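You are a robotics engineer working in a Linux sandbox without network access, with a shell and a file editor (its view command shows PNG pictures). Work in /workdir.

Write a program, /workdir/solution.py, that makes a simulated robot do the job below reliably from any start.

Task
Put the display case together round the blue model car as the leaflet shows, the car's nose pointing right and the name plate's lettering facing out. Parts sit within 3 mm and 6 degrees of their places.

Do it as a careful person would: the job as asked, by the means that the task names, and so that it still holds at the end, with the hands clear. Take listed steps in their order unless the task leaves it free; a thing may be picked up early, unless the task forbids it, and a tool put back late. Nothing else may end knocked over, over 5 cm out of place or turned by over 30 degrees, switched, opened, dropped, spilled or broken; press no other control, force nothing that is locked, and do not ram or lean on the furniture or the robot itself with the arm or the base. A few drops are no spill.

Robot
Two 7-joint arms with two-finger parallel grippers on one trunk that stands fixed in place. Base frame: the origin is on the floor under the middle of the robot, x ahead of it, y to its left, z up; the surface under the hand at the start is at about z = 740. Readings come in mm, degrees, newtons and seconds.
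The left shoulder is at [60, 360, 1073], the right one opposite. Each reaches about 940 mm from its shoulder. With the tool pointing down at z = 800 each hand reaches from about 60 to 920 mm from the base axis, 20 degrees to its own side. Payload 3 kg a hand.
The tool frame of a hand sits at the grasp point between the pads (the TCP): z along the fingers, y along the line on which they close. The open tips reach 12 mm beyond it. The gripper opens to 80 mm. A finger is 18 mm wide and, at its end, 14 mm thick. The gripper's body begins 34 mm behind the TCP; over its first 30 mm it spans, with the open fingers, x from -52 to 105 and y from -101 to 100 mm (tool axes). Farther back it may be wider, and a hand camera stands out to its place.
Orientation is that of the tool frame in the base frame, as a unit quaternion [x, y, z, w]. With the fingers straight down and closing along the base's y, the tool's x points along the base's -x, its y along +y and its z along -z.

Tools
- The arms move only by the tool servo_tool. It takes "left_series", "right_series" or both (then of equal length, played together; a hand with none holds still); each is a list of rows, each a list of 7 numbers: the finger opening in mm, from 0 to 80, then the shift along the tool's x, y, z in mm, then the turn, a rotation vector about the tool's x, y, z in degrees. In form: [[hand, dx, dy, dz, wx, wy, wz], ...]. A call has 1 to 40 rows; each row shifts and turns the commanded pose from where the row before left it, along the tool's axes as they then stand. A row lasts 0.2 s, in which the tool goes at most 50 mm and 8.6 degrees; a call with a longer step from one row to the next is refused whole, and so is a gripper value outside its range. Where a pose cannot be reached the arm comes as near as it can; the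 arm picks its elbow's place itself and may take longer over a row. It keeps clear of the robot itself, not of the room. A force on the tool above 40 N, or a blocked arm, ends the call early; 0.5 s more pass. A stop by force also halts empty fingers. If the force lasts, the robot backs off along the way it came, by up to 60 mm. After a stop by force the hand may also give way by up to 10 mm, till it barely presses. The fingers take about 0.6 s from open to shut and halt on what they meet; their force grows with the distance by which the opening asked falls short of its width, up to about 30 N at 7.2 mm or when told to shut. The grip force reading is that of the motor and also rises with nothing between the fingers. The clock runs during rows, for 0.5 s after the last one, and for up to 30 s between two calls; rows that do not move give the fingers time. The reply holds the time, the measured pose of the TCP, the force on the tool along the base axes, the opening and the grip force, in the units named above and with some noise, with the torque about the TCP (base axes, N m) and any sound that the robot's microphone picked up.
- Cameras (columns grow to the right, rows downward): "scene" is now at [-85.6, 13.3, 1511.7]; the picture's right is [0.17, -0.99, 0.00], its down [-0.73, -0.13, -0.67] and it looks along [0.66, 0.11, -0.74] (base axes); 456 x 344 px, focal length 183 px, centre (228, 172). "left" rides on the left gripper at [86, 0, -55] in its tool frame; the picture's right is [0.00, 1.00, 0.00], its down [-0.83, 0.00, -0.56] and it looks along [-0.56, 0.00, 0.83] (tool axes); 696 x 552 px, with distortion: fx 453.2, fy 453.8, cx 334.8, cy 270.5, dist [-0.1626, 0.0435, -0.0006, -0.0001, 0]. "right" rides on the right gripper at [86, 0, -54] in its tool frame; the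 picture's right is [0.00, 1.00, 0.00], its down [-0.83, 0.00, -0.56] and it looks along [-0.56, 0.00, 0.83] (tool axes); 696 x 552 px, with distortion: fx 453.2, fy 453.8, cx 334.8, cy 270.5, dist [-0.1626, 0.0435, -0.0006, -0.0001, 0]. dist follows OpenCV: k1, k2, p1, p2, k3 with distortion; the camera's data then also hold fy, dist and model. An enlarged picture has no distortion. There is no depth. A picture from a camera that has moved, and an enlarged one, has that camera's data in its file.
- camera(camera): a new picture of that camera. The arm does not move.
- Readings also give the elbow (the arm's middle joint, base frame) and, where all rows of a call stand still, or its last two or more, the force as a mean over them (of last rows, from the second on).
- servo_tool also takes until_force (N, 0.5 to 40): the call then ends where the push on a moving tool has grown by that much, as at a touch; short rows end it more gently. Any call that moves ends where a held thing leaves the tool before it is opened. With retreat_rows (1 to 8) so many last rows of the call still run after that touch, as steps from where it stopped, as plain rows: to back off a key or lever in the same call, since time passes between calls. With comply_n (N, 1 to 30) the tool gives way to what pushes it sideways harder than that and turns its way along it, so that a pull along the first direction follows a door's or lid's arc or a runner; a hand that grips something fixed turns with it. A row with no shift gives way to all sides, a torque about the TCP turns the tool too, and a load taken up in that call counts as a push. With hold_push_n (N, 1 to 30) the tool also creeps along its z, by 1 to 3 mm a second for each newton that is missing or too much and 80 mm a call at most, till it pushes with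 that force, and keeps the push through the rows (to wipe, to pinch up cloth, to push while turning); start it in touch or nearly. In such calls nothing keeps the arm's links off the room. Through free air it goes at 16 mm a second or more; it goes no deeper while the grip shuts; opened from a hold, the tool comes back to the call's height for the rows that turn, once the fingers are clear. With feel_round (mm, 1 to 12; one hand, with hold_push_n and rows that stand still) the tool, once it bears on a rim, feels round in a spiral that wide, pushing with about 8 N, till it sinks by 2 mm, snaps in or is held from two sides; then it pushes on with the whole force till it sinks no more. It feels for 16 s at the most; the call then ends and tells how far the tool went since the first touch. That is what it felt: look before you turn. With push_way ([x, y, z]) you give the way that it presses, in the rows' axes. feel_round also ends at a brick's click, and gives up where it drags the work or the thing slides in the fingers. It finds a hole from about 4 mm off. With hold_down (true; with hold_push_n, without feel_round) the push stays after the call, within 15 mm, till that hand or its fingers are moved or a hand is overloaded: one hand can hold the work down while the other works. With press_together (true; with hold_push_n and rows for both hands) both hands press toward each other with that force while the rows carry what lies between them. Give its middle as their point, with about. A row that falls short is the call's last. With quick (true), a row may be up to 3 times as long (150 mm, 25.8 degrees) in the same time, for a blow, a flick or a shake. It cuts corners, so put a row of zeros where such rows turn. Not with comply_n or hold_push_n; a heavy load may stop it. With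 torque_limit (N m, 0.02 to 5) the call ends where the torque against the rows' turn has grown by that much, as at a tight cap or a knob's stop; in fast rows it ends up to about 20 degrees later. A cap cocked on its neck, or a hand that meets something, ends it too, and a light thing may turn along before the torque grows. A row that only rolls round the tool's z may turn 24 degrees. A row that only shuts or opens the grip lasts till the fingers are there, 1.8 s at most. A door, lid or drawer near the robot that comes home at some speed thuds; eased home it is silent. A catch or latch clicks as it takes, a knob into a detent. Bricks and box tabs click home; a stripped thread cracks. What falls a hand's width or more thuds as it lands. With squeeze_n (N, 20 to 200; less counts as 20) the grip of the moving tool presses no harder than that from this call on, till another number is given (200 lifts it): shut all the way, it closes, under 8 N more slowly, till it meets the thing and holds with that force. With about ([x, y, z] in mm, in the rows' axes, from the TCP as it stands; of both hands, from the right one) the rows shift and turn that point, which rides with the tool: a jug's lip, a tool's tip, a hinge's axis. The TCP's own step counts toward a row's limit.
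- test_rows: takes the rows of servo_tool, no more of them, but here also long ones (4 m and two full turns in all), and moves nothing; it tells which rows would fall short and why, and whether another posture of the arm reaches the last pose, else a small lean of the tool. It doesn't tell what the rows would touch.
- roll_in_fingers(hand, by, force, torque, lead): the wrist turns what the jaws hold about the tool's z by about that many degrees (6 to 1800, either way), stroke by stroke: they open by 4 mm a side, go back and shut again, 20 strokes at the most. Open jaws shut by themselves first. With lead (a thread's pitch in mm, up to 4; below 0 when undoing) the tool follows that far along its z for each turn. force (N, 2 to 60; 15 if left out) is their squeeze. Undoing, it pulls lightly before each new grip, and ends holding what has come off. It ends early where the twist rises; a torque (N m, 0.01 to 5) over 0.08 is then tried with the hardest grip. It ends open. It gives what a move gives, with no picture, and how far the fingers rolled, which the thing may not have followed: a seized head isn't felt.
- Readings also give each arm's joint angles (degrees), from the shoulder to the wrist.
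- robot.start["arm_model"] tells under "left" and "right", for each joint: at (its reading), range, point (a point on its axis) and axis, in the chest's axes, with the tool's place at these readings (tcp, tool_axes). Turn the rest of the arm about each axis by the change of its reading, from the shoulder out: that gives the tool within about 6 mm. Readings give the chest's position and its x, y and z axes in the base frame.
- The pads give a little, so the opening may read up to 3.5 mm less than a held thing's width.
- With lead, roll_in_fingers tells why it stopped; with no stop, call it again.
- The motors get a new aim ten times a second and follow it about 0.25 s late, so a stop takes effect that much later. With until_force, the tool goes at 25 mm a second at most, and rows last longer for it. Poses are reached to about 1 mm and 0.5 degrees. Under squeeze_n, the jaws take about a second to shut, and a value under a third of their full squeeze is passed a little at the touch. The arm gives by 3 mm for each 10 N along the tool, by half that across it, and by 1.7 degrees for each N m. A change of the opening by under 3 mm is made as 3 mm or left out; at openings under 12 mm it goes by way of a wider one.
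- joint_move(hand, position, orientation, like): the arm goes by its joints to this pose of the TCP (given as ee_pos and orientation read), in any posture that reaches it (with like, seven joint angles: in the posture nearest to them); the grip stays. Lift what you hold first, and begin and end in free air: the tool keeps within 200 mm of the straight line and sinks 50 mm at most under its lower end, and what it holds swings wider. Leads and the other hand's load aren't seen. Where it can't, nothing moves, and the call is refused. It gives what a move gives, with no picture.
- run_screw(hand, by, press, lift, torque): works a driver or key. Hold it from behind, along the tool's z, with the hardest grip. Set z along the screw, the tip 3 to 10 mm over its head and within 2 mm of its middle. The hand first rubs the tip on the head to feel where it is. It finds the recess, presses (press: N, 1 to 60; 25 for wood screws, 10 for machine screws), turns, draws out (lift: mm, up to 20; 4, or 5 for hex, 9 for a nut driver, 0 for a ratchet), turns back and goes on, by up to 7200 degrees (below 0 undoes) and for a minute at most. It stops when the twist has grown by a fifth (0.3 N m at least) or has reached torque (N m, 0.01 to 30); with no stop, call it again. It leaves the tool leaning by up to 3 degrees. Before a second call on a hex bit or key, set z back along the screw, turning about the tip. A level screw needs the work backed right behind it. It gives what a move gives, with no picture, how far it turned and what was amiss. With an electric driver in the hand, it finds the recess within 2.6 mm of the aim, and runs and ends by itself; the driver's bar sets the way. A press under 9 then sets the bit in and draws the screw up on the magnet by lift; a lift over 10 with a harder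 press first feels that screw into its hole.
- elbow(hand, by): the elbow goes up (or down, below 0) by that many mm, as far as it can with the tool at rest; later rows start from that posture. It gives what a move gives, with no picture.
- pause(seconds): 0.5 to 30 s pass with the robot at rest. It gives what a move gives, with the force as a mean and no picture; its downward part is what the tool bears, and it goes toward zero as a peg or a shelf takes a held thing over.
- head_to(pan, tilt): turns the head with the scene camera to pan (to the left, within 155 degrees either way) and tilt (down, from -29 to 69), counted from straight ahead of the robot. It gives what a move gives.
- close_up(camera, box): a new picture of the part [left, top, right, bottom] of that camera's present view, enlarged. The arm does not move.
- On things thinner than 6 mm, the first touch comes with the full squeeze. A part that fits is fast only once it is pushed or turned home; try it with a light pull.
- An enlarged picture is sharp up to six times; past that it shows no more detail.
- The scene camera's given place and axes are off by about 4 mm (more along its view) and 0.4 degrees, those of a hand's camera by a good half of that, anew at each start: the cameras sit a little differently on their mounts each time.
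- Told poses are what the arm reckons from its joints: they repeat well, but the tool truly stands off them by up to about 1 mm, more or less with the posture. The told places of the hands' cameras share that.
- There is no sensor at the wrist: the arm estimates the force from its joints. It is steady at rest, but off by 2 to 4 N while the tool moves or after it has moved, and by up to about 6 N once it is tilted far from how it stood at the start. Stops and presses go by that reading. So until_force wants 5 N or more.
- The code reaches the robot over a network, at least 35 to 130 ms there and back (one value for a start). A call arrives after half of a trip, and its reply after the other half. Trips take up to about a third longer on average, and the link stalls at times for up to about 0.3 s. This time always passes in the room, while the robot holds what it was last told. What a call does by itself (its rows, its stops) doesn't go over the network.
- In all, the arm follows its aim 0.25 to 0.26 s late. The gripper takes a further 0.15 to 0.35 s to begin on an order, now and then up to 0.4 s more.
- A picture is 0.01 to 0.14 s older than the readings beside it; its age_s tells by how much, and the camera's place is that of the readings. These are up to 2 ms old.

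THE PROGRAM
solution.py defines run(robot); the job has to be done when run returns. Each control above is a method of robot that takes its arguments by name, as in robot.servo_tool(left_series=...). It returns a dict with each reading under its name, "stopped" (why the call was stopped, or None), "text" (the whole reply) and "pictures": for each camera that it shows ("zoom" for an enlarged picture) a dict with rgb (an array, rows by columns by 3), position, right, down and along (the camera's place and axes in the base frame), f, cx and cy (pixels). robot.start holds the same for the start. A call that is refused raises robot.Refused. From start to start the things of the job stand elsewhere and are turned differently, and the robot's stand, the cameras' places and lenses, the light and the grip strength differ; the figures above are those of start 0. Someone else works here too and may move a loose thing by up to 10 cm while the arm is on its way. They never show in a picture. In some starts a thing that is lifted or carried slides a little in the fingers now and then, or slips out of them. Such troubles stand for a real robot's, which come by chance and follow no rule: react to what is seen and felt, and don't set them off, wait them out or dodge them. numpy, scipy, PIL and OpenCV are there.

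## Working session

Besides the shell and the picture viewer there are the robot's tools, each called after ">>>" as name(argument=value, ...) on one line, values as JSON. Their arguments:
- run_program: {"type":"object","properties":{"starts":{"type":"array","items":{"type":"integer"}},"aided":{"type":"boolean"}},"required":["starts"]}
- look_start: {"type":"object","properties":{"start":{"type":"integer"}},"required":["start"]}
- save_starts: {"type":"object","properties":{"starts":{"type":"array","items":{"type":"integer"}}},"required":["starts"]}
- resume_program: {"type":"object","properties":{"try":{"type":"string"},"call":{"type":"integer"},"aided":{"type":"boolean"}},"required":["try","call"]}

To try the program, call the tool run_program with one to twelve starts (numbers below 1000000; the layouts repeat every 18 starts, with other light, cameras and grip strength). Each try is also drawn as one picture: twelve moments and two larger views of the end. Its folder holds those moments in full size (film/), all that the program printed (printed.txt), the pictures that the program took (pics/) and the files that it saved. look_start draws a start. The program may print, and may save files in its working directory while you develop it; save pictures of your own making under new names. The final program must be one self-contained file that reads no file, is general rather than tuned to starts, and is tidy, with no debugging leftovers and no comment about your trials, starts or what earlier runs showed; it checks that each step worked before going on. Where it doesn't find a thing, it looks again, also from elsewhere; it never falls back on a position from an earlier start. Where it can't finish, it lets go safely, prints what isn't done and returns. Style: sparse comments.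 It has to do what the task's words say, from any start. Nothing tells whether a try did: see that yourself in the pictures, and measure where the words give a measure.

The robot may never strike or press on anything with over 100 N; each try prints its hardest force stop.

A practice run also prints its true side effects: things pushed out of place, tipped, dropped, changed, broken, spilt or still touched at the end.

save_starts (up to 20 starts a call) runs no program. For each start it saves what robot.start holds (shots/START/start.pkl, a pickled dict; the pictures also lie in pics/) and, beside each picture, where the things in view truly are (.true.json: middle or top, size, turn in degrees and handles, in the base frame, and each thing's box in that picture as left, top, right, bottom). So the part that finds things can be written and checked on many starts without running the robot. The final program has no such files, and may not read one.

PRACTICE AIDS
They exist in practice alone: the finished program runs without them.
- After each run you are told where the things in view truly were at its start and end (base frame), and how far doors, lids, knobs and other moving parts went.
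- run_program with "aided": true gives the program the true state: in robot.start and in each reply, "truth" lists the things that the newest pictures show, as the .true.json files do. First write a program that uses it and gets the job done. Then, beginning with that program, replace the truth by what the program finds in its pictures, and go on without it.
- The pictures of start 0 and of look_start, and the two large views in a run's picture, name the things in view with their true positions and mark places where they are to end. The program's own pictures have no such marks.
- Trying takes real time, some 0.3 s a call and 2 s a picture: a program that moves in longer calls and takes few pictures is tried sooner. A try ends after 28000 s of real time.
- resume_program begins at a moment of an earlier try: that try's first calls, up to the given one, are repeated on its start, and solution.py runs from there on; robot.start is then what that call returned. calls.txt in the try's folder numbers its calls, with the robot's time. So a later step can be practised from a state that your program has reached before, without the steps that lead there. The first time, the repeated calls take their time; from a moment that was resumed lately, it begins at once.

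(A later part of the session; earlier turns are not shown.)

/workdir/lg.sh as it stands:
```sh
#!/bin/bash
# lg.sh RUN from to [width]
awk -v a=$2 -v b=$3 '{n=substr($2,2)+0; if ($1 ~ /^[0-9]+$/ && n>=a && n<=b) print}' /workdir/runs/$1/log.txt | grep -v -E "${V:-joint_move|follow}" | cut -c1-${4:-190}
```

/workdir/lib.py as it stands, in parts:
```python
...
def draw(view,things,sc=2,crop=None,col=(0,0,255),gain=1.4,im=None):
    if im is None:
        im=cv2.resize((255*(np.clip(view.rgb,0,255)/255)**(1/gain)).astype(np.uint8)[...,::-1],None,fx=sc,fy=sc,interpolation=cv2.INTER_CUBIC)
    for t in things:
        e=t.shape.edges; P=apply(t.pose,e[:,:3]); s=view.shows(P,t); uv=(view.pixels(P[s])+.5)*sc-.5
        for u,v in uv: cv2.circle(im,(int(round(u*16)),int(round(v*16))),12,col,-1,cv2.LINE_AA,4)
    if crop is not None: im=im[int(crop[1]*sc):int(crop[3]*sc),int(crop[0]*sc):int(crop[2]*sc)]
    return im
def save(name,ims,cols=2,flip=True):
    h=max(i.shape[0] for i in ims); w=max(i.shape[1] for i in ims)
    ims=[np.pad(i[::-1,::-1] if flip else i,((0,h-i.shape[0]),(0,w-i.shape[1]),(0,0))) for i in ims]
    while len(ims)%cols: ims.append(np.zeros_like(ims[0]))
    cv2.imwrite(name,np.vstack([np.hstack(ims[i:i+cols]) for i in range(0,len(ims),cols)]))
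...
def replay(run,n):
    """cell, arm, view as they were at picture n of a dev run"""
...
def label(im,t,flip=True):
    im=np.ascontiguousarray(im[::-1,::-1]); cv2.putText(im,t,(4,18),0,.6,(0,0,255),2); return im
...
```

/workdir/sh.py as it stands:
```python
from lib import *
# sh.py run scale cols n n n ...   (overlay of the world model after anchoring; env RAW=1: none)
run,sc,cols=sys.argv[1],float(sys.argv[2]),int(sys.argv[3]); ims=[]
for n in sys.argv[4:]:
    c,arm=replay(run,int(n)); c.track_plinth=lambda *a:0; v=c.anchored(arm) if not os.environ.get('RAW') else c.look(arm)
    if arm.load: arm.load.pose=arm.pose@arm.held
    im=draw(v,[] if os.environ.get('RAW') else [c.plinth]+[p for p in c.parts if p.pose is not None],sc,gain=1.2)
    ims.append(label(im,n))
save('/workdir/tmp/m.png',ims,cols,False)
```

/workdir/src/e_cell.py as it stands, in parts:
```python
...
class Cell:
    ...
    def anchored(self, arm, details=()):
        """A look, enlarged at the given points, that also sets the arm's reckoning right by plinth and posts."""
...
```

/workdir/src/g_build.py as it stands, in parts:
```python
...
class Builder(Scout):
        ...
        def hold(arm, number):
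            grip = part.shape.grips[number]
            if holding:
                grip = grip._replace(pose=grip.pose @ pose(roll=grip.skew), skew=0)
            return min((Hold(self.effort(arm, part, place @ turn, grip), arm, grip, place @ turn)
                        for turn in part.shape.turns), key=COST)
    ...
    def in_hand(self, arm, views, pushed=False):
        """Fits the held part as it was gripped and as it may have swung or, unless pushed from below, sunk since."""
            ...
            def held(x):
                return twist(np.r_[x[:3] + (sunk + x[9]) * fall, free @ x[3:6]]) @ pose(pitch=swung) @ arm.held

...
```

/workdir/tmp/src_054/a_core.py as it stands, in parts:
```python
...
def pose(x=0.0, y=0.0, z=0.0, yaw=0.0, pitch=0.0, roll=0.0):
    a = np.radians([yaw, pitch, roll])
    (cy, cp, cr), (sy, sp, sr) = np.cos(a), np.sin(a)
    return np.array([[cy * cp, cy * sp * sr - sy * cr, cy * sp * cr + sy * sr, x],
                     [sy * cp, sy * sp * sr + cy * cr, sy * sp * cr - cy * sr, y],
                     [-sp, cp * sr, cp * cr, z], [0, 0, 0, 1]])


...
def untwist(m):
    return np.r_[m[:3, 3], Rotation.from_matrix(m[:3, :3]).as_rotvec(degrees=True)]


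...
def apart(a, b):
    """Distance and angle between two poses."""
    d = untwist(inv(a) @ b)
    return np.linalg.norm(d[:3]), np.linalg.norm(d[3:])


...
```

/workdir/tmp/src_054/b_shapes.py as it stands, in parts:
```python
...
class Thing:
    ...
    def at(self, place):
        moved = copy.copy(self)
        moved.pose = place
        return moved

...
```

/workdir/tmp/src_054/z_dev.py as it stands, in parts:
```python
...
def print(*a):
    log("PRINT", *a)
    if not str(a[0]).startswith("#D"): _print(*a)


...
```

>>> run_program(starts=[74,38,84,85,86,87,88,89,90,91,92,93])

```text
start 74: the program ran to its end; ended at 752 s after 548 calls; force stops 0; side effects: none; picture: runs/056_start74/film.png
truly, at the start (base frame, mm): slotted corner post middle [815.0, 205.0, 793.0], turned -90.0 degrees; slotted corner post middle [815.0, 155.0, 793.0], turned -90.0 degrees; slotted corner post middle [815.0, 105.0, 793.0], turned -90.0 degrees; slotted corner post middle [815.0, 55.0, 793.0], turned -90.0 degrees; blue model car middle [653.0, -257.0, 769.0], turned -113.0 degrees; long clear pane middle [690.0, -60.0, 784.0], turned 0.0 degrees; long clear pane middle [690.0, -100.0, 784.0], turned 0.0 degrees; short clear pane middle [802.0, 300.0, 784.0], turned 0.0 degrees; short clear pane middle [802.0, 260.0, 784.0], turned 0.0 degrees; clear case lid middle [644.0, 413.0, 766.0], turned -10.0 degrees; name plate middle [626.0, 276.0, 759.0], turned -9.0 degrees; case plinth middle [657.0, 115.0, 765.0], turned -90.0 degrees; display case project board middle [710.0, 105.0, 754.0], turned -90.0 degrees
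truly, at the end (base frame, mm): slotted corner post middle [721.0, 225.0, 797.0], turned 0.0 degrees; slotted corner post middle [613.0, 5.0, 797.0], turned -90.0 degrees; slotted corner post middle [721.0, 5.0, 797.0], turned -90.0 degrees; blue model car middle [668.0, 114.0, 796.0], turned -90.0 degrees; long clear pane middle [721.0, 114.0, 806.0], turned -90.0 degrees; long clear pane middle [613.0, 115.0, 806.0], turned 90.0 degrees; short clear pane middle [667.0, 225.0, 806.0], turned 0.0 degrees; short clear pane middle [667.0, 5.0, 806.0], turned 0.0 degrees; clear case lid middle [668.0, 115.0, 849.0], turned -90.0 degrees; name plate middle [589.0, 115.0, 781.0], turned -90.0 degrees
the name plate is not where it was
The display case is complete.

start 38: the program ran to its end; ended at 660 s after 512 calls; force stops 0; side effects: none; picture: runs/056_start38/film.png
truly, at the start (base frame, mm): slotted corner post middle [815.0, 205.0, 793.0], turned -90.0 degrees; slotted corner post middle [815.0, 155.0, 793.0], turned -90.0 degrees; slotted corner post middle [815.0, 105.0, 793.0], turned -90.0 degrees; slotted corner post middle [815.0, 55.0, 793.0], turned -90.0 degrees; blue model car middle [653.0, -257.0, 769.0], turned -113.0 degrees; long clear pane middle [690.0, -60.0, 784.0], turned 0.0 degrees; long clear pane middle [690.0, -100.0, 784.0], turned 0.0 degrees; short clear pane middle [802.0, 300.0, 784.0], turned 0.0 degrees; short clear pane middle [802.0, 260.0, 784.0], turned 0.0 degrees; clear case lid middle [644.0, 413.0, 766.0], turned -10.0 degrees; name plate middle [626.0, 276.0, 759.0], turned -9.0 degrees; case plinth middle [657.0, 115.0, 765.0], turned -90.0 degrees; display case project board middle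 [710.0, 105.0, 754.0], turned -90.0 degrees
truly, at the end (base frame, mm): slotted corner post middle [721.0, 225.0, 797.0], turned -89.0 degrees; slotted corner post middle [613.0, 225.0, 797.0], turned -90.0 degrees; slotted corner post middle [613.0, 5.0, 797.0], turned -90.0 degrees; slotted corner post middle [721.0, 5.0, 797.0], turned -89.0 degrees; blue model car middle [667.0, 115.0, 796.0], turned -90.0 degrees; long clear pane middle [721.0, 115.0, 806.0], turned -90.0 degrees; long clear pane middle [613.0, 115.0, 806.0], turned 90.0 degrees; short clear pane middle [667.0, 225.0, 806.0], turned 0.0 degrees; short clear pane middle [667.0, 5.0, 806.0], turned 0.0 degrees; clear case lid middle [667.0, 115.0, 849.0], turned -90.0 degrees; name plate middle [589.0, 116.0, 781.0], turned -90.0 degrees
the car is not where it was
The display case is complete.

start 84: the program ran to its end; ended at 552 s after 446 calls; force stops 0; side effects: none; picture: runs/056_start84/film.png
truly, at the start (base frame, mm): slotted corner post middle [715.0, 105.0, 793.0], turned -90.0 degrees; slotted corner post middle [715.0, 55.0, 793.0], turned -90.0 degrees; slotted corner post middle [715.0, 5.0, 793.0], turned -90.0 degrees; slotted corner post middle [715.0, -45.0, 793.0], turned -90.0 degrees; blue model car middle [529.0, -310.0, 774.0], turned -146.0 degrees; long clear pane middle [590.0, -160.0, 784.0], turned 0.0 degrees; long clear pane middle [590.0, -200.0, 784.0], turned 0.0 degrees; short clear pane middle [702.0, 200.0, 784.0], turned 0.0 degrees; short clear pane middle [702.0, 160.0, 784.0], turned 0.0 degrees; clear case lid middle [616.0, 379.0, 765.0], turned 9.0 degrees; name plate middle [465.0, 238.0, 759.0], turned -176.0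 degrees; case plinth middle [557.0, 15.0, 765.0], turned -90.0 degrees; display case project board middle [610.0, 5.0, 754.0], turned -90.0 degrees
truly, at the end (base frame, mm): slotted corner post middle [621.0, 125.0, 797.0], turned 0.0 degrees; slotted corner post middle [513.0, 125.0, 797.0], turned 0.0 degrees; slotted corner post middle [513.0, -95.0, 797.0], turned -90.0 degrees; slotted corner post middle [621.0, -95.0, 797.0], turned -180.0 degrees; blue model car middle [568.0, 14.0, 796.0], turned -90.0 degrees; long clear pane middle [622.0, 15.0, 806.0], turned 90.0 degrees; long clear pane middle [514.0, 15.0, 806.0], turned 90.0 degrees; short clear pane middle [567.0, 125.0, 806.0], turned 0.0 degrees; short clear pane middle [568.0, -95.0, 806.0], turned 0.0 degrees; clear case lid middle [567.0, 15.0, 849.0], turned 90.0 degrees; name plate middle [489.0, 16.0, 781.0], turned -90.0 degrees
The display case is complete.

start 85: the program ran to its end; ended at 596 s after 465 calls; force stops 0; side effects: none; picture: runs/056_start85/film.png
truly, at the start (base frame, mm): slotted corner post middle [765.0, 155.0, 793.0], turned -90.0 degrees; slotted corner post middle [765.0, 105.0, 793.0], turned -90.0 degrees; slotted corner post middle [765.0, 55.0, 793.0], turned -90.0 degrees; slotted corner post middle [765.0, 5.0, 793.0], turned -90.0 degrees; blue model car middle [620.0, -302.0, 770.0], turned -165.0 degrees; long clear pane middle [640.0, -110.0, 784.0], turned 0.0 degrees; long clear pane middle [640.0, -150.0, 784.0], turned 0.0 degrees; short clear pane middle [752.0, 250.0, 784.0], turned 0.0 degrees; short clear pane middle [752.0, 210.0, 784.0], turned 0.0 degrees; clear case lid middle [688.0, 402.0, 766.0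], turned 2.0 degrees; name plate middle [519.0, 229.0, 759.0], turned 171.0 degrees; case plinth middle [607.0, 65.0, 765.0], turned -90.0 degrees; display case project board middle [660.0, 55.0, 754.0], turned -90.0 degrees; display case leaflet middle [973.0, 113.0, 873.0], turned -83.0 degrees
truly, at the end (base frame, mm): slotted corner post middle [671.0, 175.0, 797.0], turned 0.0 degrees; slotted corner post middle [563.0, 175.0, 797.0], turned 0.0 degrees; slotted corner post middle [563.0, -45.0, 797.0], turned -90.0 degrees; slotted corner post middle [671.0, -45.0, 797.0], turned 0.0 degrees; blue model car middle [617.0, 65.0, 796.0], turned -89.0 degrees; long clear pane middle [671.0, 65.0, 806.0], turned 90.0 degrees; long clear pane middle [563.0, 65.0, 806.0], turned 90.0 degrees; short clear pane middle [617.0, 175.0, 806.0], turned 0.0 degrees; short clear pane middle [617.0, -45.0, 806.0], turned 0.0 degrees; clear case lid middle [617.0, 66.0, 849.0], turned -90.0 degrees; name plate middle [539.0, 65.0, 781.0], turned -90.0 degrees
The display case is complete.

start 86: the program ran to its end; ended at 697 s after 556 calls; force stops 0; side effects: none; picture: runs/056_start86/film.png
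truly, at the start (base frame, mm): slotted corner post middle [815.0, 205.0, 793.0], turned -90.0 degrees; slotted corner post middle [815.0, 155.0, 793.0], turned -90.0 degrees; slotted corner post middle [815.0, 105.0, 793.0], turned -90.0 degrees; slotted corner post middle [815.0, 55.0, 793.0], turned -90.0 degrees; blue model car middle [761.0, -249.0, 769.0], turned 67.0 degrees; long clear pane middle [690.0, -60.0, 784.0], turned 0.0 degrees; long clear pane middle [690.0, -100.0, 784.0], turned 0.0 degrees; short clear pane middle [802.0, 300.0, 784.0], turned 0.0 degrees; short clear pane middle [802.0, 260.0, 784.0], turned 0.0 degrees; clear case lid middle [695.0, 418.0, 766.0], turned 6.0 degrees; name plate middle [640.0, 283.0, 759.0], turned 0.0 degrees; case plinth middle [657.0, 115.0, 765.0], turned -90.0 degrees; display case project board middle [710.0, 105.0, 754.0], turned -90.0 degrees
truly, at the end (base frame, mm): slotted corner post middle [721.0, 225.0, 797.0], turned 1.0 degrees; slotted corner post middle [613.0, 225.0, 797.0], turned -90.0 degrees; slotted corner post middle [613.0, 5.0, 797.0], turned -90.0 degrees; slotted corner post middle [721.0, 5.0, 797.0], turned -90.0 degrees; blue model car middle [668.0, 114.0, 796.0], turned -90.0 degrees; long clear pane middle [721.0, 115.0, 806.0], turned -90.0 degrees; long clear pane middle [613.0, 115.0, 806.0], turned 90.0 degrees; short clear pane middle [667.0, 225.0, 806.0], turned 0.0 degrees; short clear pane middle [667.0, 5.0, 806.0], turned 0.0 degrees; clear case lid middle [667.0, 116.0, 849.0], turned 90.0 degrees; name plate middle [589.0, 116.0, 781.0], turned -90.0 degrees
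the car slipped from the fingers
the long pane slipped from the fingers
The display case is complete.

start 87: the program ran to its end; ended at 587 s after 485 calls; force stops 0; side effects: none; picture: runs/056_start87/film.png
truly, at the start (base frame, mm): slotted corner post middle [815.0, 155.0, 793.0], turned -90.0 degrees; slotted corner post middle [815.0, 105.0, 793.0], turned -90.0 degrees; slotted corner post middle [815.0, 55.0, 793.0], turned -90.0 degrees; slotted corner post middle [815.0, 5.0, 793.0], turned -90.0 degrees; blue model car middle [691.0, -235.0, 774.0], turned 0.0 degrees; long clear pane middle [690.0, -110.0, 784.0], turned 0.0 degrees; long clear pane middle [690.0, -150.0, 784.0], turned 0.0 degrees; short clear pane middle [802.0, 250.0, 784.0], turned 0.0 degrees; short clear pane middle [802.0, 210.0, 784.0], turned 0.0 degrees; clear case lid middle [639.0, 336.0, 766.0], turned 3.0 degrees; name plate middle [581.0, 231.0, 759.0], turned -6.0 degrees; case plinth middle [657.0, 65.0, 765.0], turned -90.0 degrees; display case project board middle [710.0, 55.0, 754.0], turned -90.0 degrees
truly, at the end (base frame, mm): slotted corner post middle [721.0, 175.0, 797.0], turned -90.0 degrees; slotted corner post middle [613.0, 175.0, 797.0], turned -90.0 degrees; slotted corner post middle [613.0, -45.0, 797.0], turned -90.0 degrees; slotted corner post middle [721.0, -45.0, 797.0], turned -90.0 degrees; blue model car middle [667.0, 65.0, 796.0], turned -90.0 degrees; long clear pane middle [721.0, 65.0, 806.0], turned 90.0 degrees; long clear pane middle [613.0, 65.0, 806.0], turned 90.0 degrees; short clear pane middle [667.0, 175.0, 806.0], turned 0.0 degrees; short clear pane middle [667.0, -45.0, 806.0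], turned 0.0 degrees; clear case lid middle [668.0, 66.0, 849.0], turned 90.0 degrees; name plate middle [589.0, 66.0, 781.0], turned -90.0 degrees
The display case is complete.

start 88: the program ran to its end; ended at 649 s after 498 calls; force stops 0; side effects: none; picture: runs/056_start88/film.png
truly, at the start (base frame, mm): slotted corner post middle [665.0, 205.0, 793.0], turned -90.0 degrees; slotted corner post middle [665.0, 155.0, 793.0], turned -90.0 degrees; slotted corner post middle [665.0, 105.0, 793.0], turned -90.0 degrees; slotted corner post middle [665.0, 55.0, 793.0], turned -90.0 degrees; blue model car middle [606.0, -237.0, 769.0], turned -95.0 degrees; long clear pane middle [540.0, -60.0, 784.0], turned 0.0 degrees; long clear pane middle [540.0, -100.0, 784.0], turned 0.0 degrees; short clear pane middle [652.0, 300.0, 784.0], turned 0.0 degrees; short clear pane middle [652.0, 260.0, 784.0], turned 0.0 degrees; clear case lid middle [449.0, 438.0, 765.0], turned -10.0 degrees; name plate middle [383.0, 225.0, 746.0], turned 86.0 degrees; case plinth middle [507.0, 115.0, 765.0], turned -90.0 degrees; display case project board middle [560.0, 105.0, 754.0], turned -90.0 degrees; display case leaflet middle [867.0, 197.0, 873.0], turned -87.0 degrees
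truly, at the end (base frame, mm): slotted corner post middle [571.0, 225.0, 797.0], turned 0.0 degrees; slotted corner post middle [463.0, 225.0, 797.0], turned 0.0 degrees; slotted corner post middle [463.0, 5.0, 797.0], turned -90.0 degrees; slotted corner post middle [571.0, 5.0, 797.0], turned -90.0 degrees; blue model car middle [517.0, 115.0, 796.0], turned -90.0 degrees; long clear pane middle [571.0, 115.0, 806.0], turned -90.0 degrees; long clear pane middle [464.0, 115.0, 806.0], turned 90.0 degrees; short clear pane middle [518.0, 225.0, 806.0], turned 0.0 degrees; short clear pane middle [517.0, 5.0, 806.0], turned 0.0 degrees; clear case lid middle [518.0, 115.0, 849.0], turned -90.0 degrees; name plate middle [439.0, 115.0, 781.0], turned -90.0 degrees; folded blue t-shirt middle [660.0, 803.0, 771.0], turned -89.0 degrees; folded blue t-shirt middle [663.0, 807.0, 750.0], turned -91.0 degrees
The display case is complete.

start 89: the program ran to its end; ended at 716 s after 478 calls; force stops 0; side effects: none; picture: runs/056_start89/film.png
truly, at the start (base frame, mm): slotted corner post middle [715.0, 205.0, 793.0], turned -90.0 degrees; slotted corner post middle [715.0, 155.0, 793.0], turned -90.0 degrees; slotted corner post middle [715.0, 105.0, 793.0], turned -90.0 degrees; slotted corner post middle [715.0, 55.0, 793.0], turned -90.0 degrees; blue model car middle [616.0, -243.0, 774.0], turned -155.0 degrees; long clear pane middle [590.0, -60.0, 784.0], turned 0.0 degrees; long clear pane middle [590.0, -100.0, 784.0], turned 0.0 degrees; short clear pane middle [702.0, 300.0, 784.0], turned 0.0 degrees; short clear pane middle [702.0, 260.0, 784.0], turned 0.0 degrees; clear case lid middle [640.0, 453.0, 766.0], turned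 -151.0 degrees; name plate middle [540.0, 283.0, 759.0], turned 0.0 degrees; case plinth middle [557.0, 115.0, 765.0], turned -90.0 degrees; display case project board middle [610.0, 105.0, 754.0], turned -90.0 degrees
truly, at the end (base frame, mm): slotted corner post middle [621.0, 225.0, 797.0], turned 0.0 degrees; slotted corner post middle [513.0, 225.0, 797.0], turned 0.0 degrees; slotted corner post middle [513.0, 5.0, 797.0], turned -90.0 degrees; slotted corner post middle [621.0, 5.0, 797.0], turned 0.0 degrees; blue model car middle [567.0, 114.0, 796.0], turned -90.0 degrees; long clear pane middle [621.0, 114.0, 806.0], turned -90.0 degrees; long clear pane middle [524.0, -123.0, 764.0], turned -2.0 degrees; clear case lid middle [640.0, 453.0, 766.0], turned -150.0 degrees; name plate middle [497.0, 316.0, 759.0], turned -120.0 degrees
the long pane slipped from the fingers
the long pane is not where it was
the long pane is not where it was
the long pane is not where it was
the long pane is not where it was
the long pane is not where it was
the long pane is not where it was
the long pane is not where it was
the long pane is not where it was
the long pane is not where it was
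the long pane is not where it was
the long pane is not where it was
the long pane is not where it was
Stopped: the long pane could not be brought to its place
Not done: long pane, short pane, short pane, lid, name plate

start 90: the program ran to its end; ended at 636 s after 505 calls; force stops 0; side effects: none; picture: runs/056_start90/film.png
truly, at the start (base frame, mm): slotted corner post middle [665.0, 205.0, 793.0], turned -90.0 degrees; slotted corner post middle [665.0, 155.0, 793.0], turned -90.0 degrees; slotted corner post middle [665.0, 105.0, 793.0], turned -90.0 degrees; slotted corner post middle [665.0, 55.0, 793.0], turned -90.0 degrees; blue model car middle [541.0, -185.0, 774.0], turned 0.0 degrees; long clear pane middle [540.0, -60.0, 784.0], turned 0.0 degrees; long clear pane middle [540.0, -100.0, 784.0], turned 0.0 degrees; short clear pane middle [652.0, 300.0, 784.0], turned 0.0 degrees; short clear pane middle [652.0, 260.0, 784.0], turned 0.0 degrees; clear case lid middle [553.0, 445.0, 766.0], turned -138.0 degrees; name plate middle [490.0, 283.0, 759.0], turned 0.0 degrees; case plinth middle [507.0, 115.0, 765.0], turned -90.0 degrees; display case project board middle [560.0, 105.0, 754.0], turned -90.0 degrees; display case leaflet middle [864.0, 160.0, 873.0], turned -81.0 degrees
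truly, at the end (base frame, mm): slotted corner post middle [571.0, 225.0, 797.0], turned 0.0 degrees; slotted corner post middle [463.0, 225.0, 797.0], turned 0.0 degrees; slotted corner post middle [463.0, 5.0, 797.0], turned -90.0 degrees; slotted corner post middle [571.0, 5.0, 797.0], turned -90.0 degrees; blue model car middle [517.0, 114.0, 796.0], turned -90.0 degrees; long clear pane middle [571.0, 115.0, 806.0], turned -90.0 degrees; long clear pane middle [463.0, 115.0, 806.0], turned 90.0 degrees; short clear pane middle [516.0, 225.0, 806.0], turned 0.0 degrees; short clear pane middle [517.0, 5.0, 806.0], turned 0.0 degrees; clear case lid middle [517.0, 116.0, 849.0], turned -90.0 degrees; name plate middle [439.0, 115.0, 781.0], turned -90.0 degrees; folded blue t-shirt middle [660.0, 803.0, 771.0], turned -89.0 degrees; folded blue t-shirt middle [663.0, 807.0, 750.0], turned -91.0 degrees
the name plate is not where it was
The display case is complete.

start 91: the program ran to its end; ended at 622 s after 465 calls; force stops 0; side effects: none; picture: runs/056_start91/film.png
truly, at the start (base frame, mm): slotted corner post middle [615.0, 205.0, 793.0], turned -90.0 degrees; slotted corner post middle [615.0, 155.0, 793.0], turned -90.0 degrees; slotted corner post middle [615.0, 105.0, 793.0], turned -90.0 degrees; slotted corner post middle [615.0, 55.0, 793.0], turned -90.0 degrees; blue model car middle [534.0, -262.0, 769.0], turned -133.0 degrees; long clear pane middle [490.0, -60.0, 784.0], turned 0.0 degrees; long clear pane middle [490.0, -100.0, 784.0], turned 0.0 degrees; short clear pane middle [602.0, 300.0, 784.0], turned 0.0 degrees; short clear pane middle [602.0, 260.0, 784.0], turned 0.0 degrees; clear case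 lid middle [569.0, 452.0, 766.0], turned 110.0 degrees; name plate middle [500.0, 285.0, 759.0], turned -2.0 degrees; display case leaflet middle [802.0, 25.0, 873.0], turned -90.0 degrees; case plinth middle [457.0, 115.0, 765.0], turned -90.0 degrees; display case project board middle [510.0, 105.0, 754.0], turned -90.0 degrees
truly, at the end (base frame, mm): slotted corner post middle [521.0, 225.0, 797.0], turned 0.0 degrees; slotted corner post middle [413.0, 225.0, 797.0], turned 0.0 degrees; slotted corner post middle [413.0, 5.0, 797.0], turned -90.0 degrees; slotted corner post middle [521.0, 5.0, 797.0], turned -90.0 degrees; blue model car middle [468.0, 116.0, 796.0], turned -90.0 degrees; long clear pane middle [521.0, 115.0, 806.0], turned 90.0 degrees; long clear pane middle [413.0, 115.0, 806.0], turned 90.0 degrees; short clear pane middle [467.0, 225.0, 806.0], turned 0.0 degrees; short clear pane middle [467.0, 5.0, 806.0], turned 0.0 degrees; clear case lid middle [468.0, 115.0, 849.0], turned 90.0 degrees; name plate middle [389.0, 115.0, 781.0], turned -89.0 degrees; folded blue t-shirt middle [610.0, 803.0, 771.0], turned -89.0 degrees; folded blue t-shirt middle [613.0, 807.0, 750.0], turned -91.0 degrees
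The display case is complete.

start 92: the program ran to its end; ended at 597 s after 478 calls; force stops 0; side effects: none; picture: runs/056_start92/film.png
truly, at the start (base frame, mm): slotted corner post middle [815.0, 205.0, 793.0], turned -90.0 degrees; slotted corner post middle [815.0, 155.0, 793.0], turned -90.0 degrees; slotted corner post middle [815.0, 105.0, 793.0], turned -90.0 degrees; slotted corner post middle [815.0, 55.0, 793.0], turned -90.0 degrees; blue model car middle [653.0, -257.0, 769.0], turned -113.0 degrees; long clear pane middle [690.0, -60.0, 784.0], turned 0.0 degrees; long clear pane middle [690.0, -100.0, 784.0], turned 0.0 degrees; short clear pane middle [802.0, 300.0, 784.0], turned 0.0 degrees; short clear pane middle [802.0, 260.0, 784.0], turned 0.0 degrees; clear case lid middle [644.0, 413.0, 766.0], turned -10.0 degrees; name plate middle [626.0, 276.0, 759.0], turned -9.0 degrees; case plinth middle [657.0, 115.0, 765.0], turned -90.0 degrees; display case project board middle [710.0, 105.0, 754.0], turned -90.0 degrees
truly, at the end (base frame, mm): slotted corner post middle [721.0, 225.0, 797.0], turned -90.0 degrees; slotted corner post middle [613.0, 225.0, 797.0], turned -90.0 degrees; slotted corner post middle [613.0, 5.0, 797.0], turned -90.0 degrees; slotted corner post middle [721.0, 5.0, 797.0], turned -90.0 degrees; blue model car middle [668.0, 114.0, 796.0], turned -90.0 degrees; long clear pane middle [721.0, 115.0, 806.0], turned -90.0 degrees; long clear pane middle [613.0, 115.0, 806.0], turned 90.0 degrees; short clear pane middle [667.0, 225.0, 806.0], turned 0.0 degrees; short clear pane middle [667.0, 6.0, 806.0], turned 0.0 degrees; clear case lid middle [667.0, 115.0, 849.0],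 turned -90.0 degrees; name plate middle [589.0, 116.0, 781.0], turned -90.0 degrees
The display case is complete.

start 93: the program ran to its end; ended at 756 s after 596 calls; force stops 0; side effects: none; picture: runs/056_start93/film.png
truly, at the start (base frame, mm): slotted corner post middle [765.0, 105.0, 793.0], turned -90.0 degrees; slotted corner post middle [765.0, 55.0, 793.0], turned -90.0 degrees; slotted corner post middle [765.0, 5.0, 793.0], turned -90.0 degrees; slotted corner post middle [765.0, -45.0, 793.0], turned -90.0 degrees; blue model car middle [696.0, -341.0, 769.0], turned -100.0 degrees; long clear pane middle [640.0, -160.0, 784.0], turned 0.0 degrees; long clear pane middle [640.0, -200.0, 784.0], turned 0.0 degrees; short clear pane middle [752.0, 200.0, 784.0], turned 0.0 degrees; short clear pane middle [752.0, 160.0, 784.0], turned 0.0 degrees; clear case lid middle [606.0, 366.0, 765.0], turned -19.0 degrees; name plate middle [590.0, 183.0, 759.0], turned 0.0 degrees; case plinth middle [607.0, 15.0, 765.0], turned -90.0 degrees; display case project board middle [660.0, 5.0, 754.0], turned -90.0 degrees
truly, at the end (base frame, mm): slotted corner post middle [671.0, 125.0, 797.0], turned 0.0 degrees; slotted corner post middle [563.0, 125.0, 797.0], turned 0.0 degrees; slotted corner post middle [563.0, -95.0, 797.0], turned -90.0 degrees; slotted corner post middle [671.0, -95.0, 797.0], turned -180.0 degrees; blue model car middle [618.0, 15.0, 796.0], turned -90.0 degrees; long clear pane middle [671.0, 15.0, 806.0], turned 90.0 degrees; long clear pane middle [563.0, 15.0, 806.0], turned 90.0 degrees; short clear pane middle [617.0, 125.0, 806.0], turned 0.0 degrees; short clear pane middle [617.0,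 -95.0, 806.0], turned 0.0 degrees; clear case lid middle [618.0, 15.0, 849.0], turned -90.0 degrees; name plate middle [539.0, 15.0, 781.0], turned -90.0 degrees
the name plate slipped from the fingers
the left arm fell short
The display case is complete.
```

```bash
cd /workdir; grep -n "slipped" runs/056_start89/log.txt; V="hover|anchor|follow|joint_move" ./lg.sh 056_start89 60 110 190 | head -70
```

```text
158: 374 #74 PRINT the long pane slipped from the fingers
 310 #60 pick long pane left 162 [0.87 0.76] [ 0.03 0.35 -0.1 -0.07 -0.02 0.03]
 314 #60 grip 3.10 [-0.1 -0.01 0.1 -0.08 0.13 0.17]
 324 #64 inspect long pane 236 [0.77 0.67 0.8 0.79] [ 0.23 -0.5 0.45 -0.2 -0.14 -0.06] [-0.23 0.24 0.26] 
 332 #68 entered long pane 56.70 [0.74 0.68 0.79 0.64] [ 0.23 0.18 -0.14 -0.09 -0.04 0.04] 0.18
 339 #68 down True -0.48 [ 0.31 0.43 -0.48 0.16 -0.02 -0.16] [-0.5 -0.6 1. ]
 344 #69 check 69 0.92 [ 0.31 -0. -0.5 -0.22 -0.26 -0.17] 0.59
 344 #69 plan long pane right 0.87 0.00 [590.02 -99.44 806.3 0. -0. 0. 0.08] [ 0. 0. 22. 0. 0. 0.]
 364 #73 pick long pane right 103 [0.84] [ 0.24 0.29 -0.09 -0.06 -0.03 0.02]
 366 #74 pick long pane right 158 [0.83 0.72] [ 0.05 -0.19 -0.19 -0.1 -0.04 -0.02]
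 370 #74 grip 3.10 [ 0.11 -0.03 -0.21 -0.16 0.04 0.2 ]
 374 #74 !! servo_tool right stopped in row 11 (right hand): the held thing left the tool; the commanded pose is now the measured one ['heard: thud'] [563.1 -28. 947. ] [ 30.3 17.6 3.3 114.4
 374 #74 PRINT the long pane slipped from the fingers
 386 #77 trace long pane 0.55 [ 23.54 -204.17 3.81 23.99 -117.52 -112.57]
 391 #78 recognise long pane ([0.69 0.67 0.67 0.65] 0.90 0.54 0.00) [ 25.69 -203.78 -2.87 89.03 18.43 18.21]
 398 #79 recognise long pane ([0.65 0.7 0.67 0.67 0.64] 0.97 0.54 0.00) [ 26.1 -204.89 -1.95 88.82 18.28 18.31]
 398 #79 FOUND long pane [ 26. -205. -2.] tilt 90
 398 #79 plan long pane right 0.20 6.00 [ 495.92 -127.1 783.26 0.17 0.02 0. 23.39] [-95. 0. 13. 90. 0. -0.]
 423 #83 pick long pane right 80 [0.7] [ 0.63 0.32 0.04 0.05 -0.12 0.22]
 425 #84 pick long pane right 126 [0.68 0.82] [ 0.35 0.26 -0.05 0.02 -0.02 -0.04]
 431 #84 grip 67.30 [-0.42 -0.42 6.01 0.15 0.17 0.31]
 438 #84 meeting right [393.75 -10.25 983.48 45.76 15.65 0. -8.35] [ 486.25 10.25 961.11 -45.76 15.65 0. -171.65] [ 39. -4.8 -4. 143.8 68.5 50. -7.9] 25.20
 448 #86 pick long pane left 83 [0.09] [-0.31 1.18 0.07 -2.49 -2.95 -1.34]
 450 #86 PRINT the long pane is not where it was
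 460 #86 meeting right [473.75 -10.25 983.48 45.76 15.65 0. -8.35] [ 566.25 10.25 961.11 -45.76 15.65 0. -171.65] [ 35.3 5.6 -6.6 130.9 64.2 55.6 -7.4] 25.60
 469 #88 pick long pane left 92 [0.17] [-1.19 4.44 -1.72 -3.12 -1.27 -0.31]
 472 #88 PRINT the long pane is not where it was
 482 #88 meeting right [472.71 -7.82 963.8 65. 0. 0. 0. ] [ 567.29 7.82 980.79 -25. 0. 0. -180. ] [ 33.5 6.1 -5. 138.4 97.7 53.7 -50.2] 24.33
 491 #90 pick long pane left 68 [0.32] [-0.01 2.45 -0.53 1.29 0.33 0.17]
 493 #90 PRINT the long pane is not where it was
 502 #90 meeting right [392.66 -7.82 980.49 65.77 10.49 0. -12.82] [ 487.34 7.82 964.1 -25.49 18.69 0. -175.52] [ 34.1 -2.7 -3.2 147.8 93.4 58.9 -30. ] 24.80
 511 #92 pick long pane left 44 [0.14] [-0.33 1.82 -0.39 -0.44 0.18 0.34]
 514 #92 PRINT the long pane is not where it was
 523 #92 meeting right [552.71 -7.82 963.8 65. 0. 0. 0. ] [ 647.29 7.82 980.79 -25. 0. 0. -180. ] [ 33.5 16.2 -10.3 125. 92.8 58.5 -46.1] 25.45
 532 #94 pick long pane left 68 [0.27] [-0. 1.11 -0.27 -0.37 0.12 0.02]
 534 #94 PRINT the long pane is not where it was
 545 #94 meeting right [402.91 -30.44 980.49 51.71 41.97 0. 17.18] [ 477.09 30.44 964.1 -31.42 3.45 0. -145.52] [ 32.1 8.9 -9.4 132.1 64. 82.4 -30.8] 27.60
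 545 #95 track 0.30 [-2.39 1.67 0.11 0. -0. 0.17]
 553 #96 pick long pane left 91 [0.17] [-2.07 2.76 -0.7 -0.9 -1.76 -1.01]
 556 #96 PRINT the long pane is not where it was
 565 #96 meeting right [553.75 -10.25 983.48 45.76 15.65 0. -8.35] [ 646.25 10.25 961.11 -45.76 15.65 0. -171.65] [ 36.6 17. -13.6 115.5 62.5 63.3 -6.3] 24.96
 574 #98 pick long pane left 45 [0.13] [ 0.11 -0.01 0.15 -0.05 -0.54 -0.16]
 576 #98 PRINT the long pane is not where it was
 586 #98 meeting right [395.06 -11.45 987.08 25.49 18.69 0. -4.48] [ 484.94 11.45 957.51 -65.77 10.49 0. -167.18] [ 45.4 -3.1 -7.9 137.4 40.5 52.8 14.7] 28.64
 597 #100 pick long pane left 69 [0.08] [-0.8 1.32 -0.95 -0.2 0.73 0.19]
 601 #100 PRINT the long pane is not where it was
 612 #100 meeting right [392.71 -7.82 963.8 65. 0. 0. 0. ] [ 487.29 7.82 980.79 -25. 0. 0. -180. ] [ 46.1 -3.4 -11.2 150.2 105.2 49.7 -54.6] 24.60
 621 #102 pick long pane left 68 [0.23] [-0.01 2.85 -0.67 1.13 0.26 0.33]
 623 #102 PRINT the long pane is not where it was
 633 #102 meeting right [475.06 -11.45 987.08 25.49 18.69 0. -4.48] [ 564.94 11.45 957.51 -65.77 10.49 0. -167.18] [ 43.4 7.3 -12.2 124.1 39.9 58.7 11.6] 31.35
 643 #104 pick long pane left 72 [0.12] [-0.31 0.71 -1.55 0.29 1.43 1.03]
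 647 #104 PRINT the long pane is not where it was
 657 #104 meeting right [555.06 -11.45 987.08 25.49 18.69 0. -4.48] [ 644.94 11.45 957.51 -65.77 10.49 0. -167.18] [ 42.3 18.9 -16.7 107.9 40.2 66.4 10.1] 24.72
 667 #106 pick long pane left 66 [0.08] [-0.34 0.2 -0.41 -0.42 0.24 0.1 ]
 671 #106 PRINT the long pane is not where it was
 681 #106 meeting right [472.66 -7.82 980.49 65.77 10.49 0. -12.82] [ 567.34 7.82 964.1 -25.49 18.69 0. -175.52] [ 36.3 7.4 -11.2 134.9 87.9 63.2 -26.2] 24.32
 690 #108 track 0.31 [-1.18 3.44 -0.17 -0.01 -0. -0.19]
 690 #108 pick long pane left 42 [0.19] [-0.34 0.82 -0.43 -0.58 0.07 -0.2 ]
 693 #108 PRINT the long pane is not where it was
 693 #108 PRINT Stopped: the long pane could not be brought to its place
 693 #108 TRACE Traceback (most recent call last): File "solution.py", line 2026, in run builder.assemble() ~~~~~~~~~~~~~~~~^^ File "solution.py", line 1976, in assemble self.bring(part, pat
 716 #108 PRINT Not done: long pane, short pane, short pane, lid, name plate
 716 #108 END elbow -366.00 cpu 48.52
```

```bash
cd /workdir; cat src/f_find.py
```

```text
# ---------------------------------------------------------------- finding things


Earlier = collections.namedtuple("Earlier", "arm place view poses")


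class Scout(Cell):
    def survey(self):
        """Finds the kit from afar, then from close by with both hand cameras."""
        self.lay_out(self.find_kit())
        views = [self.measure_plinth(arm) for arm in self.arms]
        for part in self.parts:
            if part.shape in RACKED:
                part.pose = self.kit @ part.home
        foot = find_leaflet(views, self.kit)
        if foot is not None:
            self.leaflet.pose = self.kit @ foot @ pose(-8, pitch=LEAFLET_SLANT)

    def find_kit(self):
        score, kit = find_board(View(self.robot.start["pictures"]["scene"]))
        for pan, tilt in ((0, 50), (30, 45), (-30, 45), (0, 35)):
            if score < 0.4:
                self.robot.head_to(pan=pan, tilt=tilt)
                score, kit = find_board(View(self.robot.camera(camera="scene")["pictures"]["scene"]))
        if score < 0.4:
            raise Failure("the project board was not found")
        return kit

    def measure_plinth(self, arm):
        """Finds how the camera sits on the hand, by the fingers that it sees, and where the plinth is."""
        for x, y, z, yaw in ((-45, 60, 175, -20), (-60, 0, 220, 0), (-40, 40, 150, -45)):
            self.travel(arm, self.kit @ tool(x, y * arm.side, z, yaw * arm.side))
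            view = self.look(arm)
            bare, first, pads = copy.copy(view), copy.copy(arm.eye), Thing(PADS, arm.pose)
            bare.hands, bare.blockers, first.pose = [], [], view.told
            fingers = Fit([(first, pads), (bare, pads)], lambda v: [inv(view.told @ twist(v)) @ arm.pose] * 2,
                          (2, 2, 4, 0.1, 0.1, 0.15))
            view.pose = view.told @ twist(fingers.x)
            fit = locate(self.plinth, [view], (12, 10, 3, 0.1, 0.1, 2), starts=80)
            log("plinth", arm.name, fingers.matches, fingers.x, fit.match, fit.x)  #D
            if fingers.match > 0.45 and fit.match > 0.45:
                break
        else:
            raise Failure("the plinth was not found")
        felt = apply(fit.pose, grid(np.linspace(-5, 25, 6), np.linspace(-90, 90, 30), (0,)))
        colour = np.median(view.sample(view.pixels(felt)[None])[0], 0)
        arm.mount, arm.camera = twist(fingers.x), inv(arm.pose) @ view.pose
        arm.white = view.white = colour / colour[1]
        share = 1 if arm is self.arms[0] else 0.5
        self.lay_out(self.kit @ pose(*fit.x[:3] * share, fit.x[5] * share))
        return view

    def laid_flat(self, part, place, view):
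        """The ways in which the part can lie level on the bench so that it shows at about that place."""
        for level in part.shape.levelled(place):
            z = self.floor(place[None, :3, 3])[0] - part.at(level).heights()[0]
            yield shifted(level, view.ground(view.pixels(place[None, :3, 3]), z)[0])

    def overlook(self, arm, start, end):
        """Pictures of the ground that a part is to be carried over, to find it by if it falls."""
        self.park(arm.other)
        pictures, span = [], np.linspace(-100, 100, 7)
        for share in (0.7, 0.35, 0.1):
            area = (start + share * (end - start))[:3, 3] + grid(span, span, (0,))
            area[:, 2] = self.floor(area) + 3
            with contextlib.suppress(Trouble):
                self.visit(area, 310, [arm], [earlier.view for earlier in pictures])
                pictures.append(Earlier(arm, arm.aim, self.anchored(arm), {part: part.pose for part in self.parts}))
        return pictures

    def in_picture(self, earlier, place):
        return earlier.view.inside(earlier.view.pixels(at_height(place, self.kit[2, 3])[:3, 3]), 70)

    def trace(self, part):
        """What has changed since the pictures that were taken before the part was handled, or None."""
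        views, others = [], [other for other in self.parts if other is not part]
        for arm, place, earlier, poses in sorted(part.before, key=lambda e: not self.in_picture(e, part.last))[:3]:
            with contextlib.suppress(Trouble):
                self.park(arm.other)
                self.travel(arm, place)
                view = self.anchored(arm).since(earlier, self.kit[2, 3] - 10)
                view.old = part.at(poses[part])
                view.moved = [other.at(m) for other in others for m in (other.pose, poses[other])
                              if m is not None and other.pose is not poses[other]]
                views.append(view)
        opaque = [other for other in others if other.pose is not None and other.shape.opaque]
        return Trace(views, [self.plinth, self.holders] + opaque, self.floor) if views else None

    def misfit(self, part):
        """How far the part is from its place, in mm; two degrees count as one mm."""
        goal = self.goal(part)
        return min(np.max(np.array(apart(part.pose @ turn, goal)) / (1, 2)) for turn in part.shape.turns)

    def possible(self, part):
        """Whether the part would rest on something there and not be where something else is."""
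        others = [other for other in self.parts if other.pose is not None and other is not part.original]
        gap = min(part.gap(thing) for thing in [*self.solid, *others])
        beneath = min((part.at(raised(part.pose, 10)).gap(other) for other in others if other.shape is CAR), default=0)
        return self.misfit(part) < 2.5 or (
            min(gap, beneath) > -4 - part.shape.radius / 20 and min(gap, part.gap(self.holders)) < 8
            and part.gap(self.leaflet) > -15
            and all(other.covers(part.points(), 4 if other.shape in PANES else 1.5).mean() < 0.6 for other in others))

    def recognise(self, part, views, guesses=(), trace=None):
        """The pose that fits the views best and is possible at all, or None."""
        search = Search(views[-1], part.shape)
        best = (0.0, None)
        near = [locate(part.model(guess), views, (8, 8, 8, 10, 5, 5), starts=60).pose for guess in guesses]
        for guess in [*guesses, *near, *search.candidates(self.floor)]:
            free = locate(part.model(guess), views, (4, 4, 4, 3, 3, 3), starts=10)
            level = [locate(part.model(flat), views, (3, 3, 0.8, 0.1, 0.1, 3), pose(*flat[:3, 3]), 10)
                     for flat in self.laid_flat(part, free.pose, views[-1])]
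            for fit in [free] + level:
                bonus = 0.06 * (fit is not free)
                paint, change = search.painted(fit.pose[None])[0], trace.support(fit.pose) if trace else 0
                score = fit.match + 0.15 * paint + 0.4 * change + bonus
                shown = (fit.matches[-1] > 0.4 and paint > 0.2 and change > -0.15
                         or part.shape in PANES and fit.match > 0.3 and change > 0.3)
                if fit.count > 25 and shown and score > best[0] and self.possible(part.at(fit.pose)):
                    best = (score, fit.pose)
                    note = (fit.matches, paint, change, bonus)  #D
        log("recognise", part.name, *((note, untwist(inv(self.kit) @ best[1])) if best[0] else ()))  #D
        return best[1] if best[0] > 0.55 else None

    def confirm(self, part, guesses, trace, far=None):
        """Looks closely at where the part seems to be, and takes its pose once two looks in a row agree."""
        views, last = ([far], guesses[0]) if far else ([], None)
        for _ in range(4):
            arm = self.visit(part.at(guesses[0]).points(), max(190, 2 * part.shape.radius), unlike=views, part=part)
            views.append(self.anchored(arm))
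            changes = trace.views if part.shape in PANES and not far else []
            place = self.recognise(part, changes + views[-2:], guesses, trace)
            if place is None and (far or len(views) > 2):
                break
            agreed = place is not None and last is not None and len(distinct([place, last], part.shape, (20, 25))) < 2
            guesses, last = (guesses, last) if place is None else ([place], place)
            if agreed and part.shape is PLATE:
                ways = [place @ turn for turn in LONG_PANE.turns]
                evidence = np.array([plate_evidence(views[bool(far):], way) for way in ways])
                place, agreed = ways[evidence.argmax()], np.diff(np.sort(evidence))[-1] >= 1
                log("evidence", evidence)  #D
            if agreed:
                part.pose = place
                verdict(self, part)  #D
                return True
        return False

    def find(self, part):
        """Looks for what has changed, then where the part was last, then over the whole bench."""
        trace = self.trace(part)
        for guess in trace.guesses[:2] if trace else ():
            log("trace", part.name, trace.support(guess), untwist(inv(self.kit) @ guess))  #D
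            rolls = (0, 30, 60) if part.shape is POST else (0,)
            with contextlib.suppress(Trouble):
                if trace.support(guess) > 0.1 and self.confirm(part, [guess @ pose(yaw=roll) for roll in rolls], trace):
                    return
        last = apply(inv(self.kit), part.last[:3, 3]) if part.last is not None else part.home[:3, 3]
        tiles = sorted(grid((-110, 70), np.arange(-500, 501, 200), (0,)), key=lambda p: np.linalg.norm(p - last))
        guesses, far = [place for place in [part.last] + part.tried[-1:] if place is not None], []
        for i, (x, y, _) in enumerate([last, last] + tiles + tiles):
            area = apply(self.kit, grid(x + np.linspace(-110, 110, 5), y + np.linspace(-110, 110, 5), (BOARD,)))
            # The second time round, the earlier pictures are no longer trusted.
            trace = trace if i < 2 + len(tiles) else None
            with contextlib.suppress(Trouble):
                far = [self.anchored(self.visit(area, 340, unlike=far if i == 1 or i > 13 else ()))]
                place = self.recognise(part, far, guesses, trace)
                if place is not None and self.confirm(part, [place], trace, far[0]):
                    return
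        raise Failure(f"the {part.name} was not found")
```

```bash
cd /workdir; python sh.py 056_start89 0.62 3 83 84 85 86 87 90
```

```text
anchor right 121 0.8309491461422986 [-0.55  0.19 -0.37 -0.02 -0.08  0.17] [0.35 0.67 0.7 ]
anchor right 14 0.9881701873197005 [ 0.06  0.13  0.19  0.01 -0.01  0.01] [1.04 1.48 0.91]
anchor right 494 0.6301697172939541 [-1.11  1.86 -0.35 -0.   -0.16  0.23] [0.24 0.18 0.38]
anchor left 103 0.7491149607134701 [-0.8  -0.31  0.29 -0.02 -0.07 -0.  ] [1.29 1.4  1.32]
anchor right 654 0.648072553641403 [-1.49  1.75 -0.47 -0.03 -0.15  0.16] [0.15 0.13 0.25]
anchor left 378 0.5073109183414783 [-1.41 -0.01 -0.3  -0.08  0.07 -0.23] [0.35 0.29 0.63]
```

View /workdir/tmp/m.png

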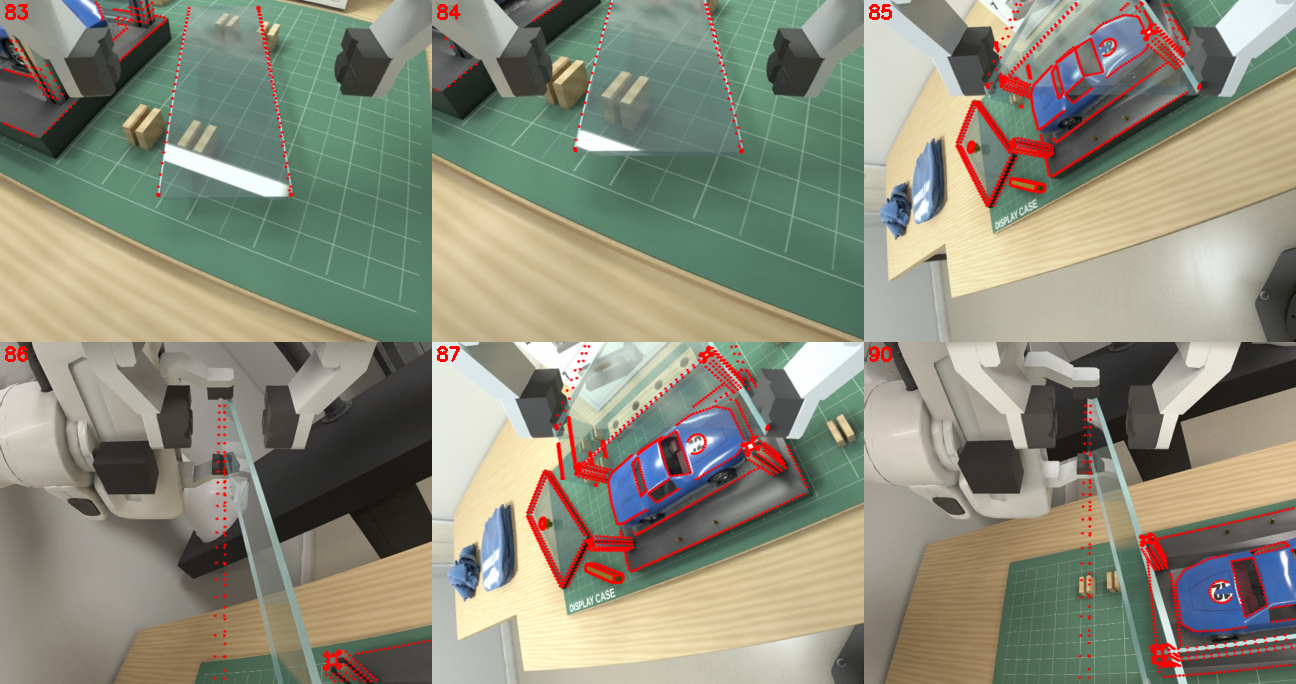

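```bash
cd /workdir; cat > t49.py <<'E'
from lib import *
import lib
lib.log=lambda *a:0
run='056_start89'; ims=[]
for n in (85,87,89,91,93,95,97):
    c,arm=replay(run,n); v=c.anchored(arm); part=arm.load; arm.hold=min(part.shape.grips,key=lambda g:max(apart(g.pose,inv(arm.held)))); part.doubts=1
    c2,h=replay(run,n+1); c2.parts[c.parts.index(part)].pose=part.pose=arm.pose@arm.held
    w=c2.anchored(h); w.blockers=v.blockers
    f=c.in_hand(arm,[v,w]); print(n,arm.hold.width,np.round(f.matches,2),untwist(f.held@inv(arm.held)).round(1),f.x[6:9].round(1))
    if n in (85,89,93):
      for x in (v,w):
        ims.append(label(draw(x,[part.at(arm.pose@f.held)],.62,col=(0,255,0),gain=1.2),n))
save('tmp/m.png',ims[::2]+ims[1::2],3,False)
E
python t49.py | grep -v "^anchor\|^track"
```

```text
85 68.0 [0.72 0.67] [-0.7  0.5  2.7  0.6  9.9 -0.3] [ 0.2 -0.  -0.9]Traceback (most recent call last):
  File "/workdir/t49.py", line 12, in <module>
    ims.append(label(draw(x,[part.at(arm.pose@f.held)],.62,col=(0,255,0),gain=1.2),n))
               ~~~~~^^^^^^^^^^^^^^^^^^^^^^^^^^^^^^^^^^^^^^^^^^^^^^^^^^^^^^^^^^^^^^^^^
  File "/workdir/lib.py", line 47, in label
    im=np.ascontiguousarray(im[::-1,::-1]); cv2.putText(im,t,(4,18),0,.6,(0,0,255),2); return im
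                                            ~~~~~~~~~~~^^^^^^^^^^^^^^^^^^^^^^^^^^^^^^
cv2.error: OpenCV(4.12.0) :-1: error: (-5:Bad argument) in function 'putText'
> Overload resolution failed:
>  - Can't convert object to 'str' for 'text'
>  - Can't convert object to 'str' for 'text'
```

View /workdir/tmp/m.png

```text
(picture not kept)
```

```bash
cd /workdir; sed -i 's/gain=1.2),n))/gain=1.2),str(n)))/' t49.py; python t49.py | grep -v "^anchor\|^track"
```

```text
85 68.0 [0.72 0.67] [-0.7  0.5  2.7  0.6  9.9 -0.3] [ 0.2 -0.  -0.9]
87 68.0 [0.74 0.74] [-0.3  0.6  2.8  0.6 10.  -0.2] [ 0.   0.1 -0.7]
89 68.0 [0.57 0.84] [ 0.4  0.3  3.1  0.1 10.1 -0.5] [ 0.2 -0.1 -0.7]
91 68.0 [0.72 0.73] [-0.6  0.2  3.1  0.5 10.  -0.3] [ 0.1  0.2 -1.3]
93 68.0 [0.59 0.84] [ 1.   0.5  3.5  0.7 10.2 -0.3] [-0.2 -0.1  0.4]
95 68.0 [0.73 0.72] [ 0.3  0.4  3.   0.4 10.1  0.1] [ 1.5 -2.3 -0.6]
97 68.0 [0.79 0.81] [-0.8  0.7  2.6  0.7 10.4 -0.2] [-0.1  0.3  0.5]
```

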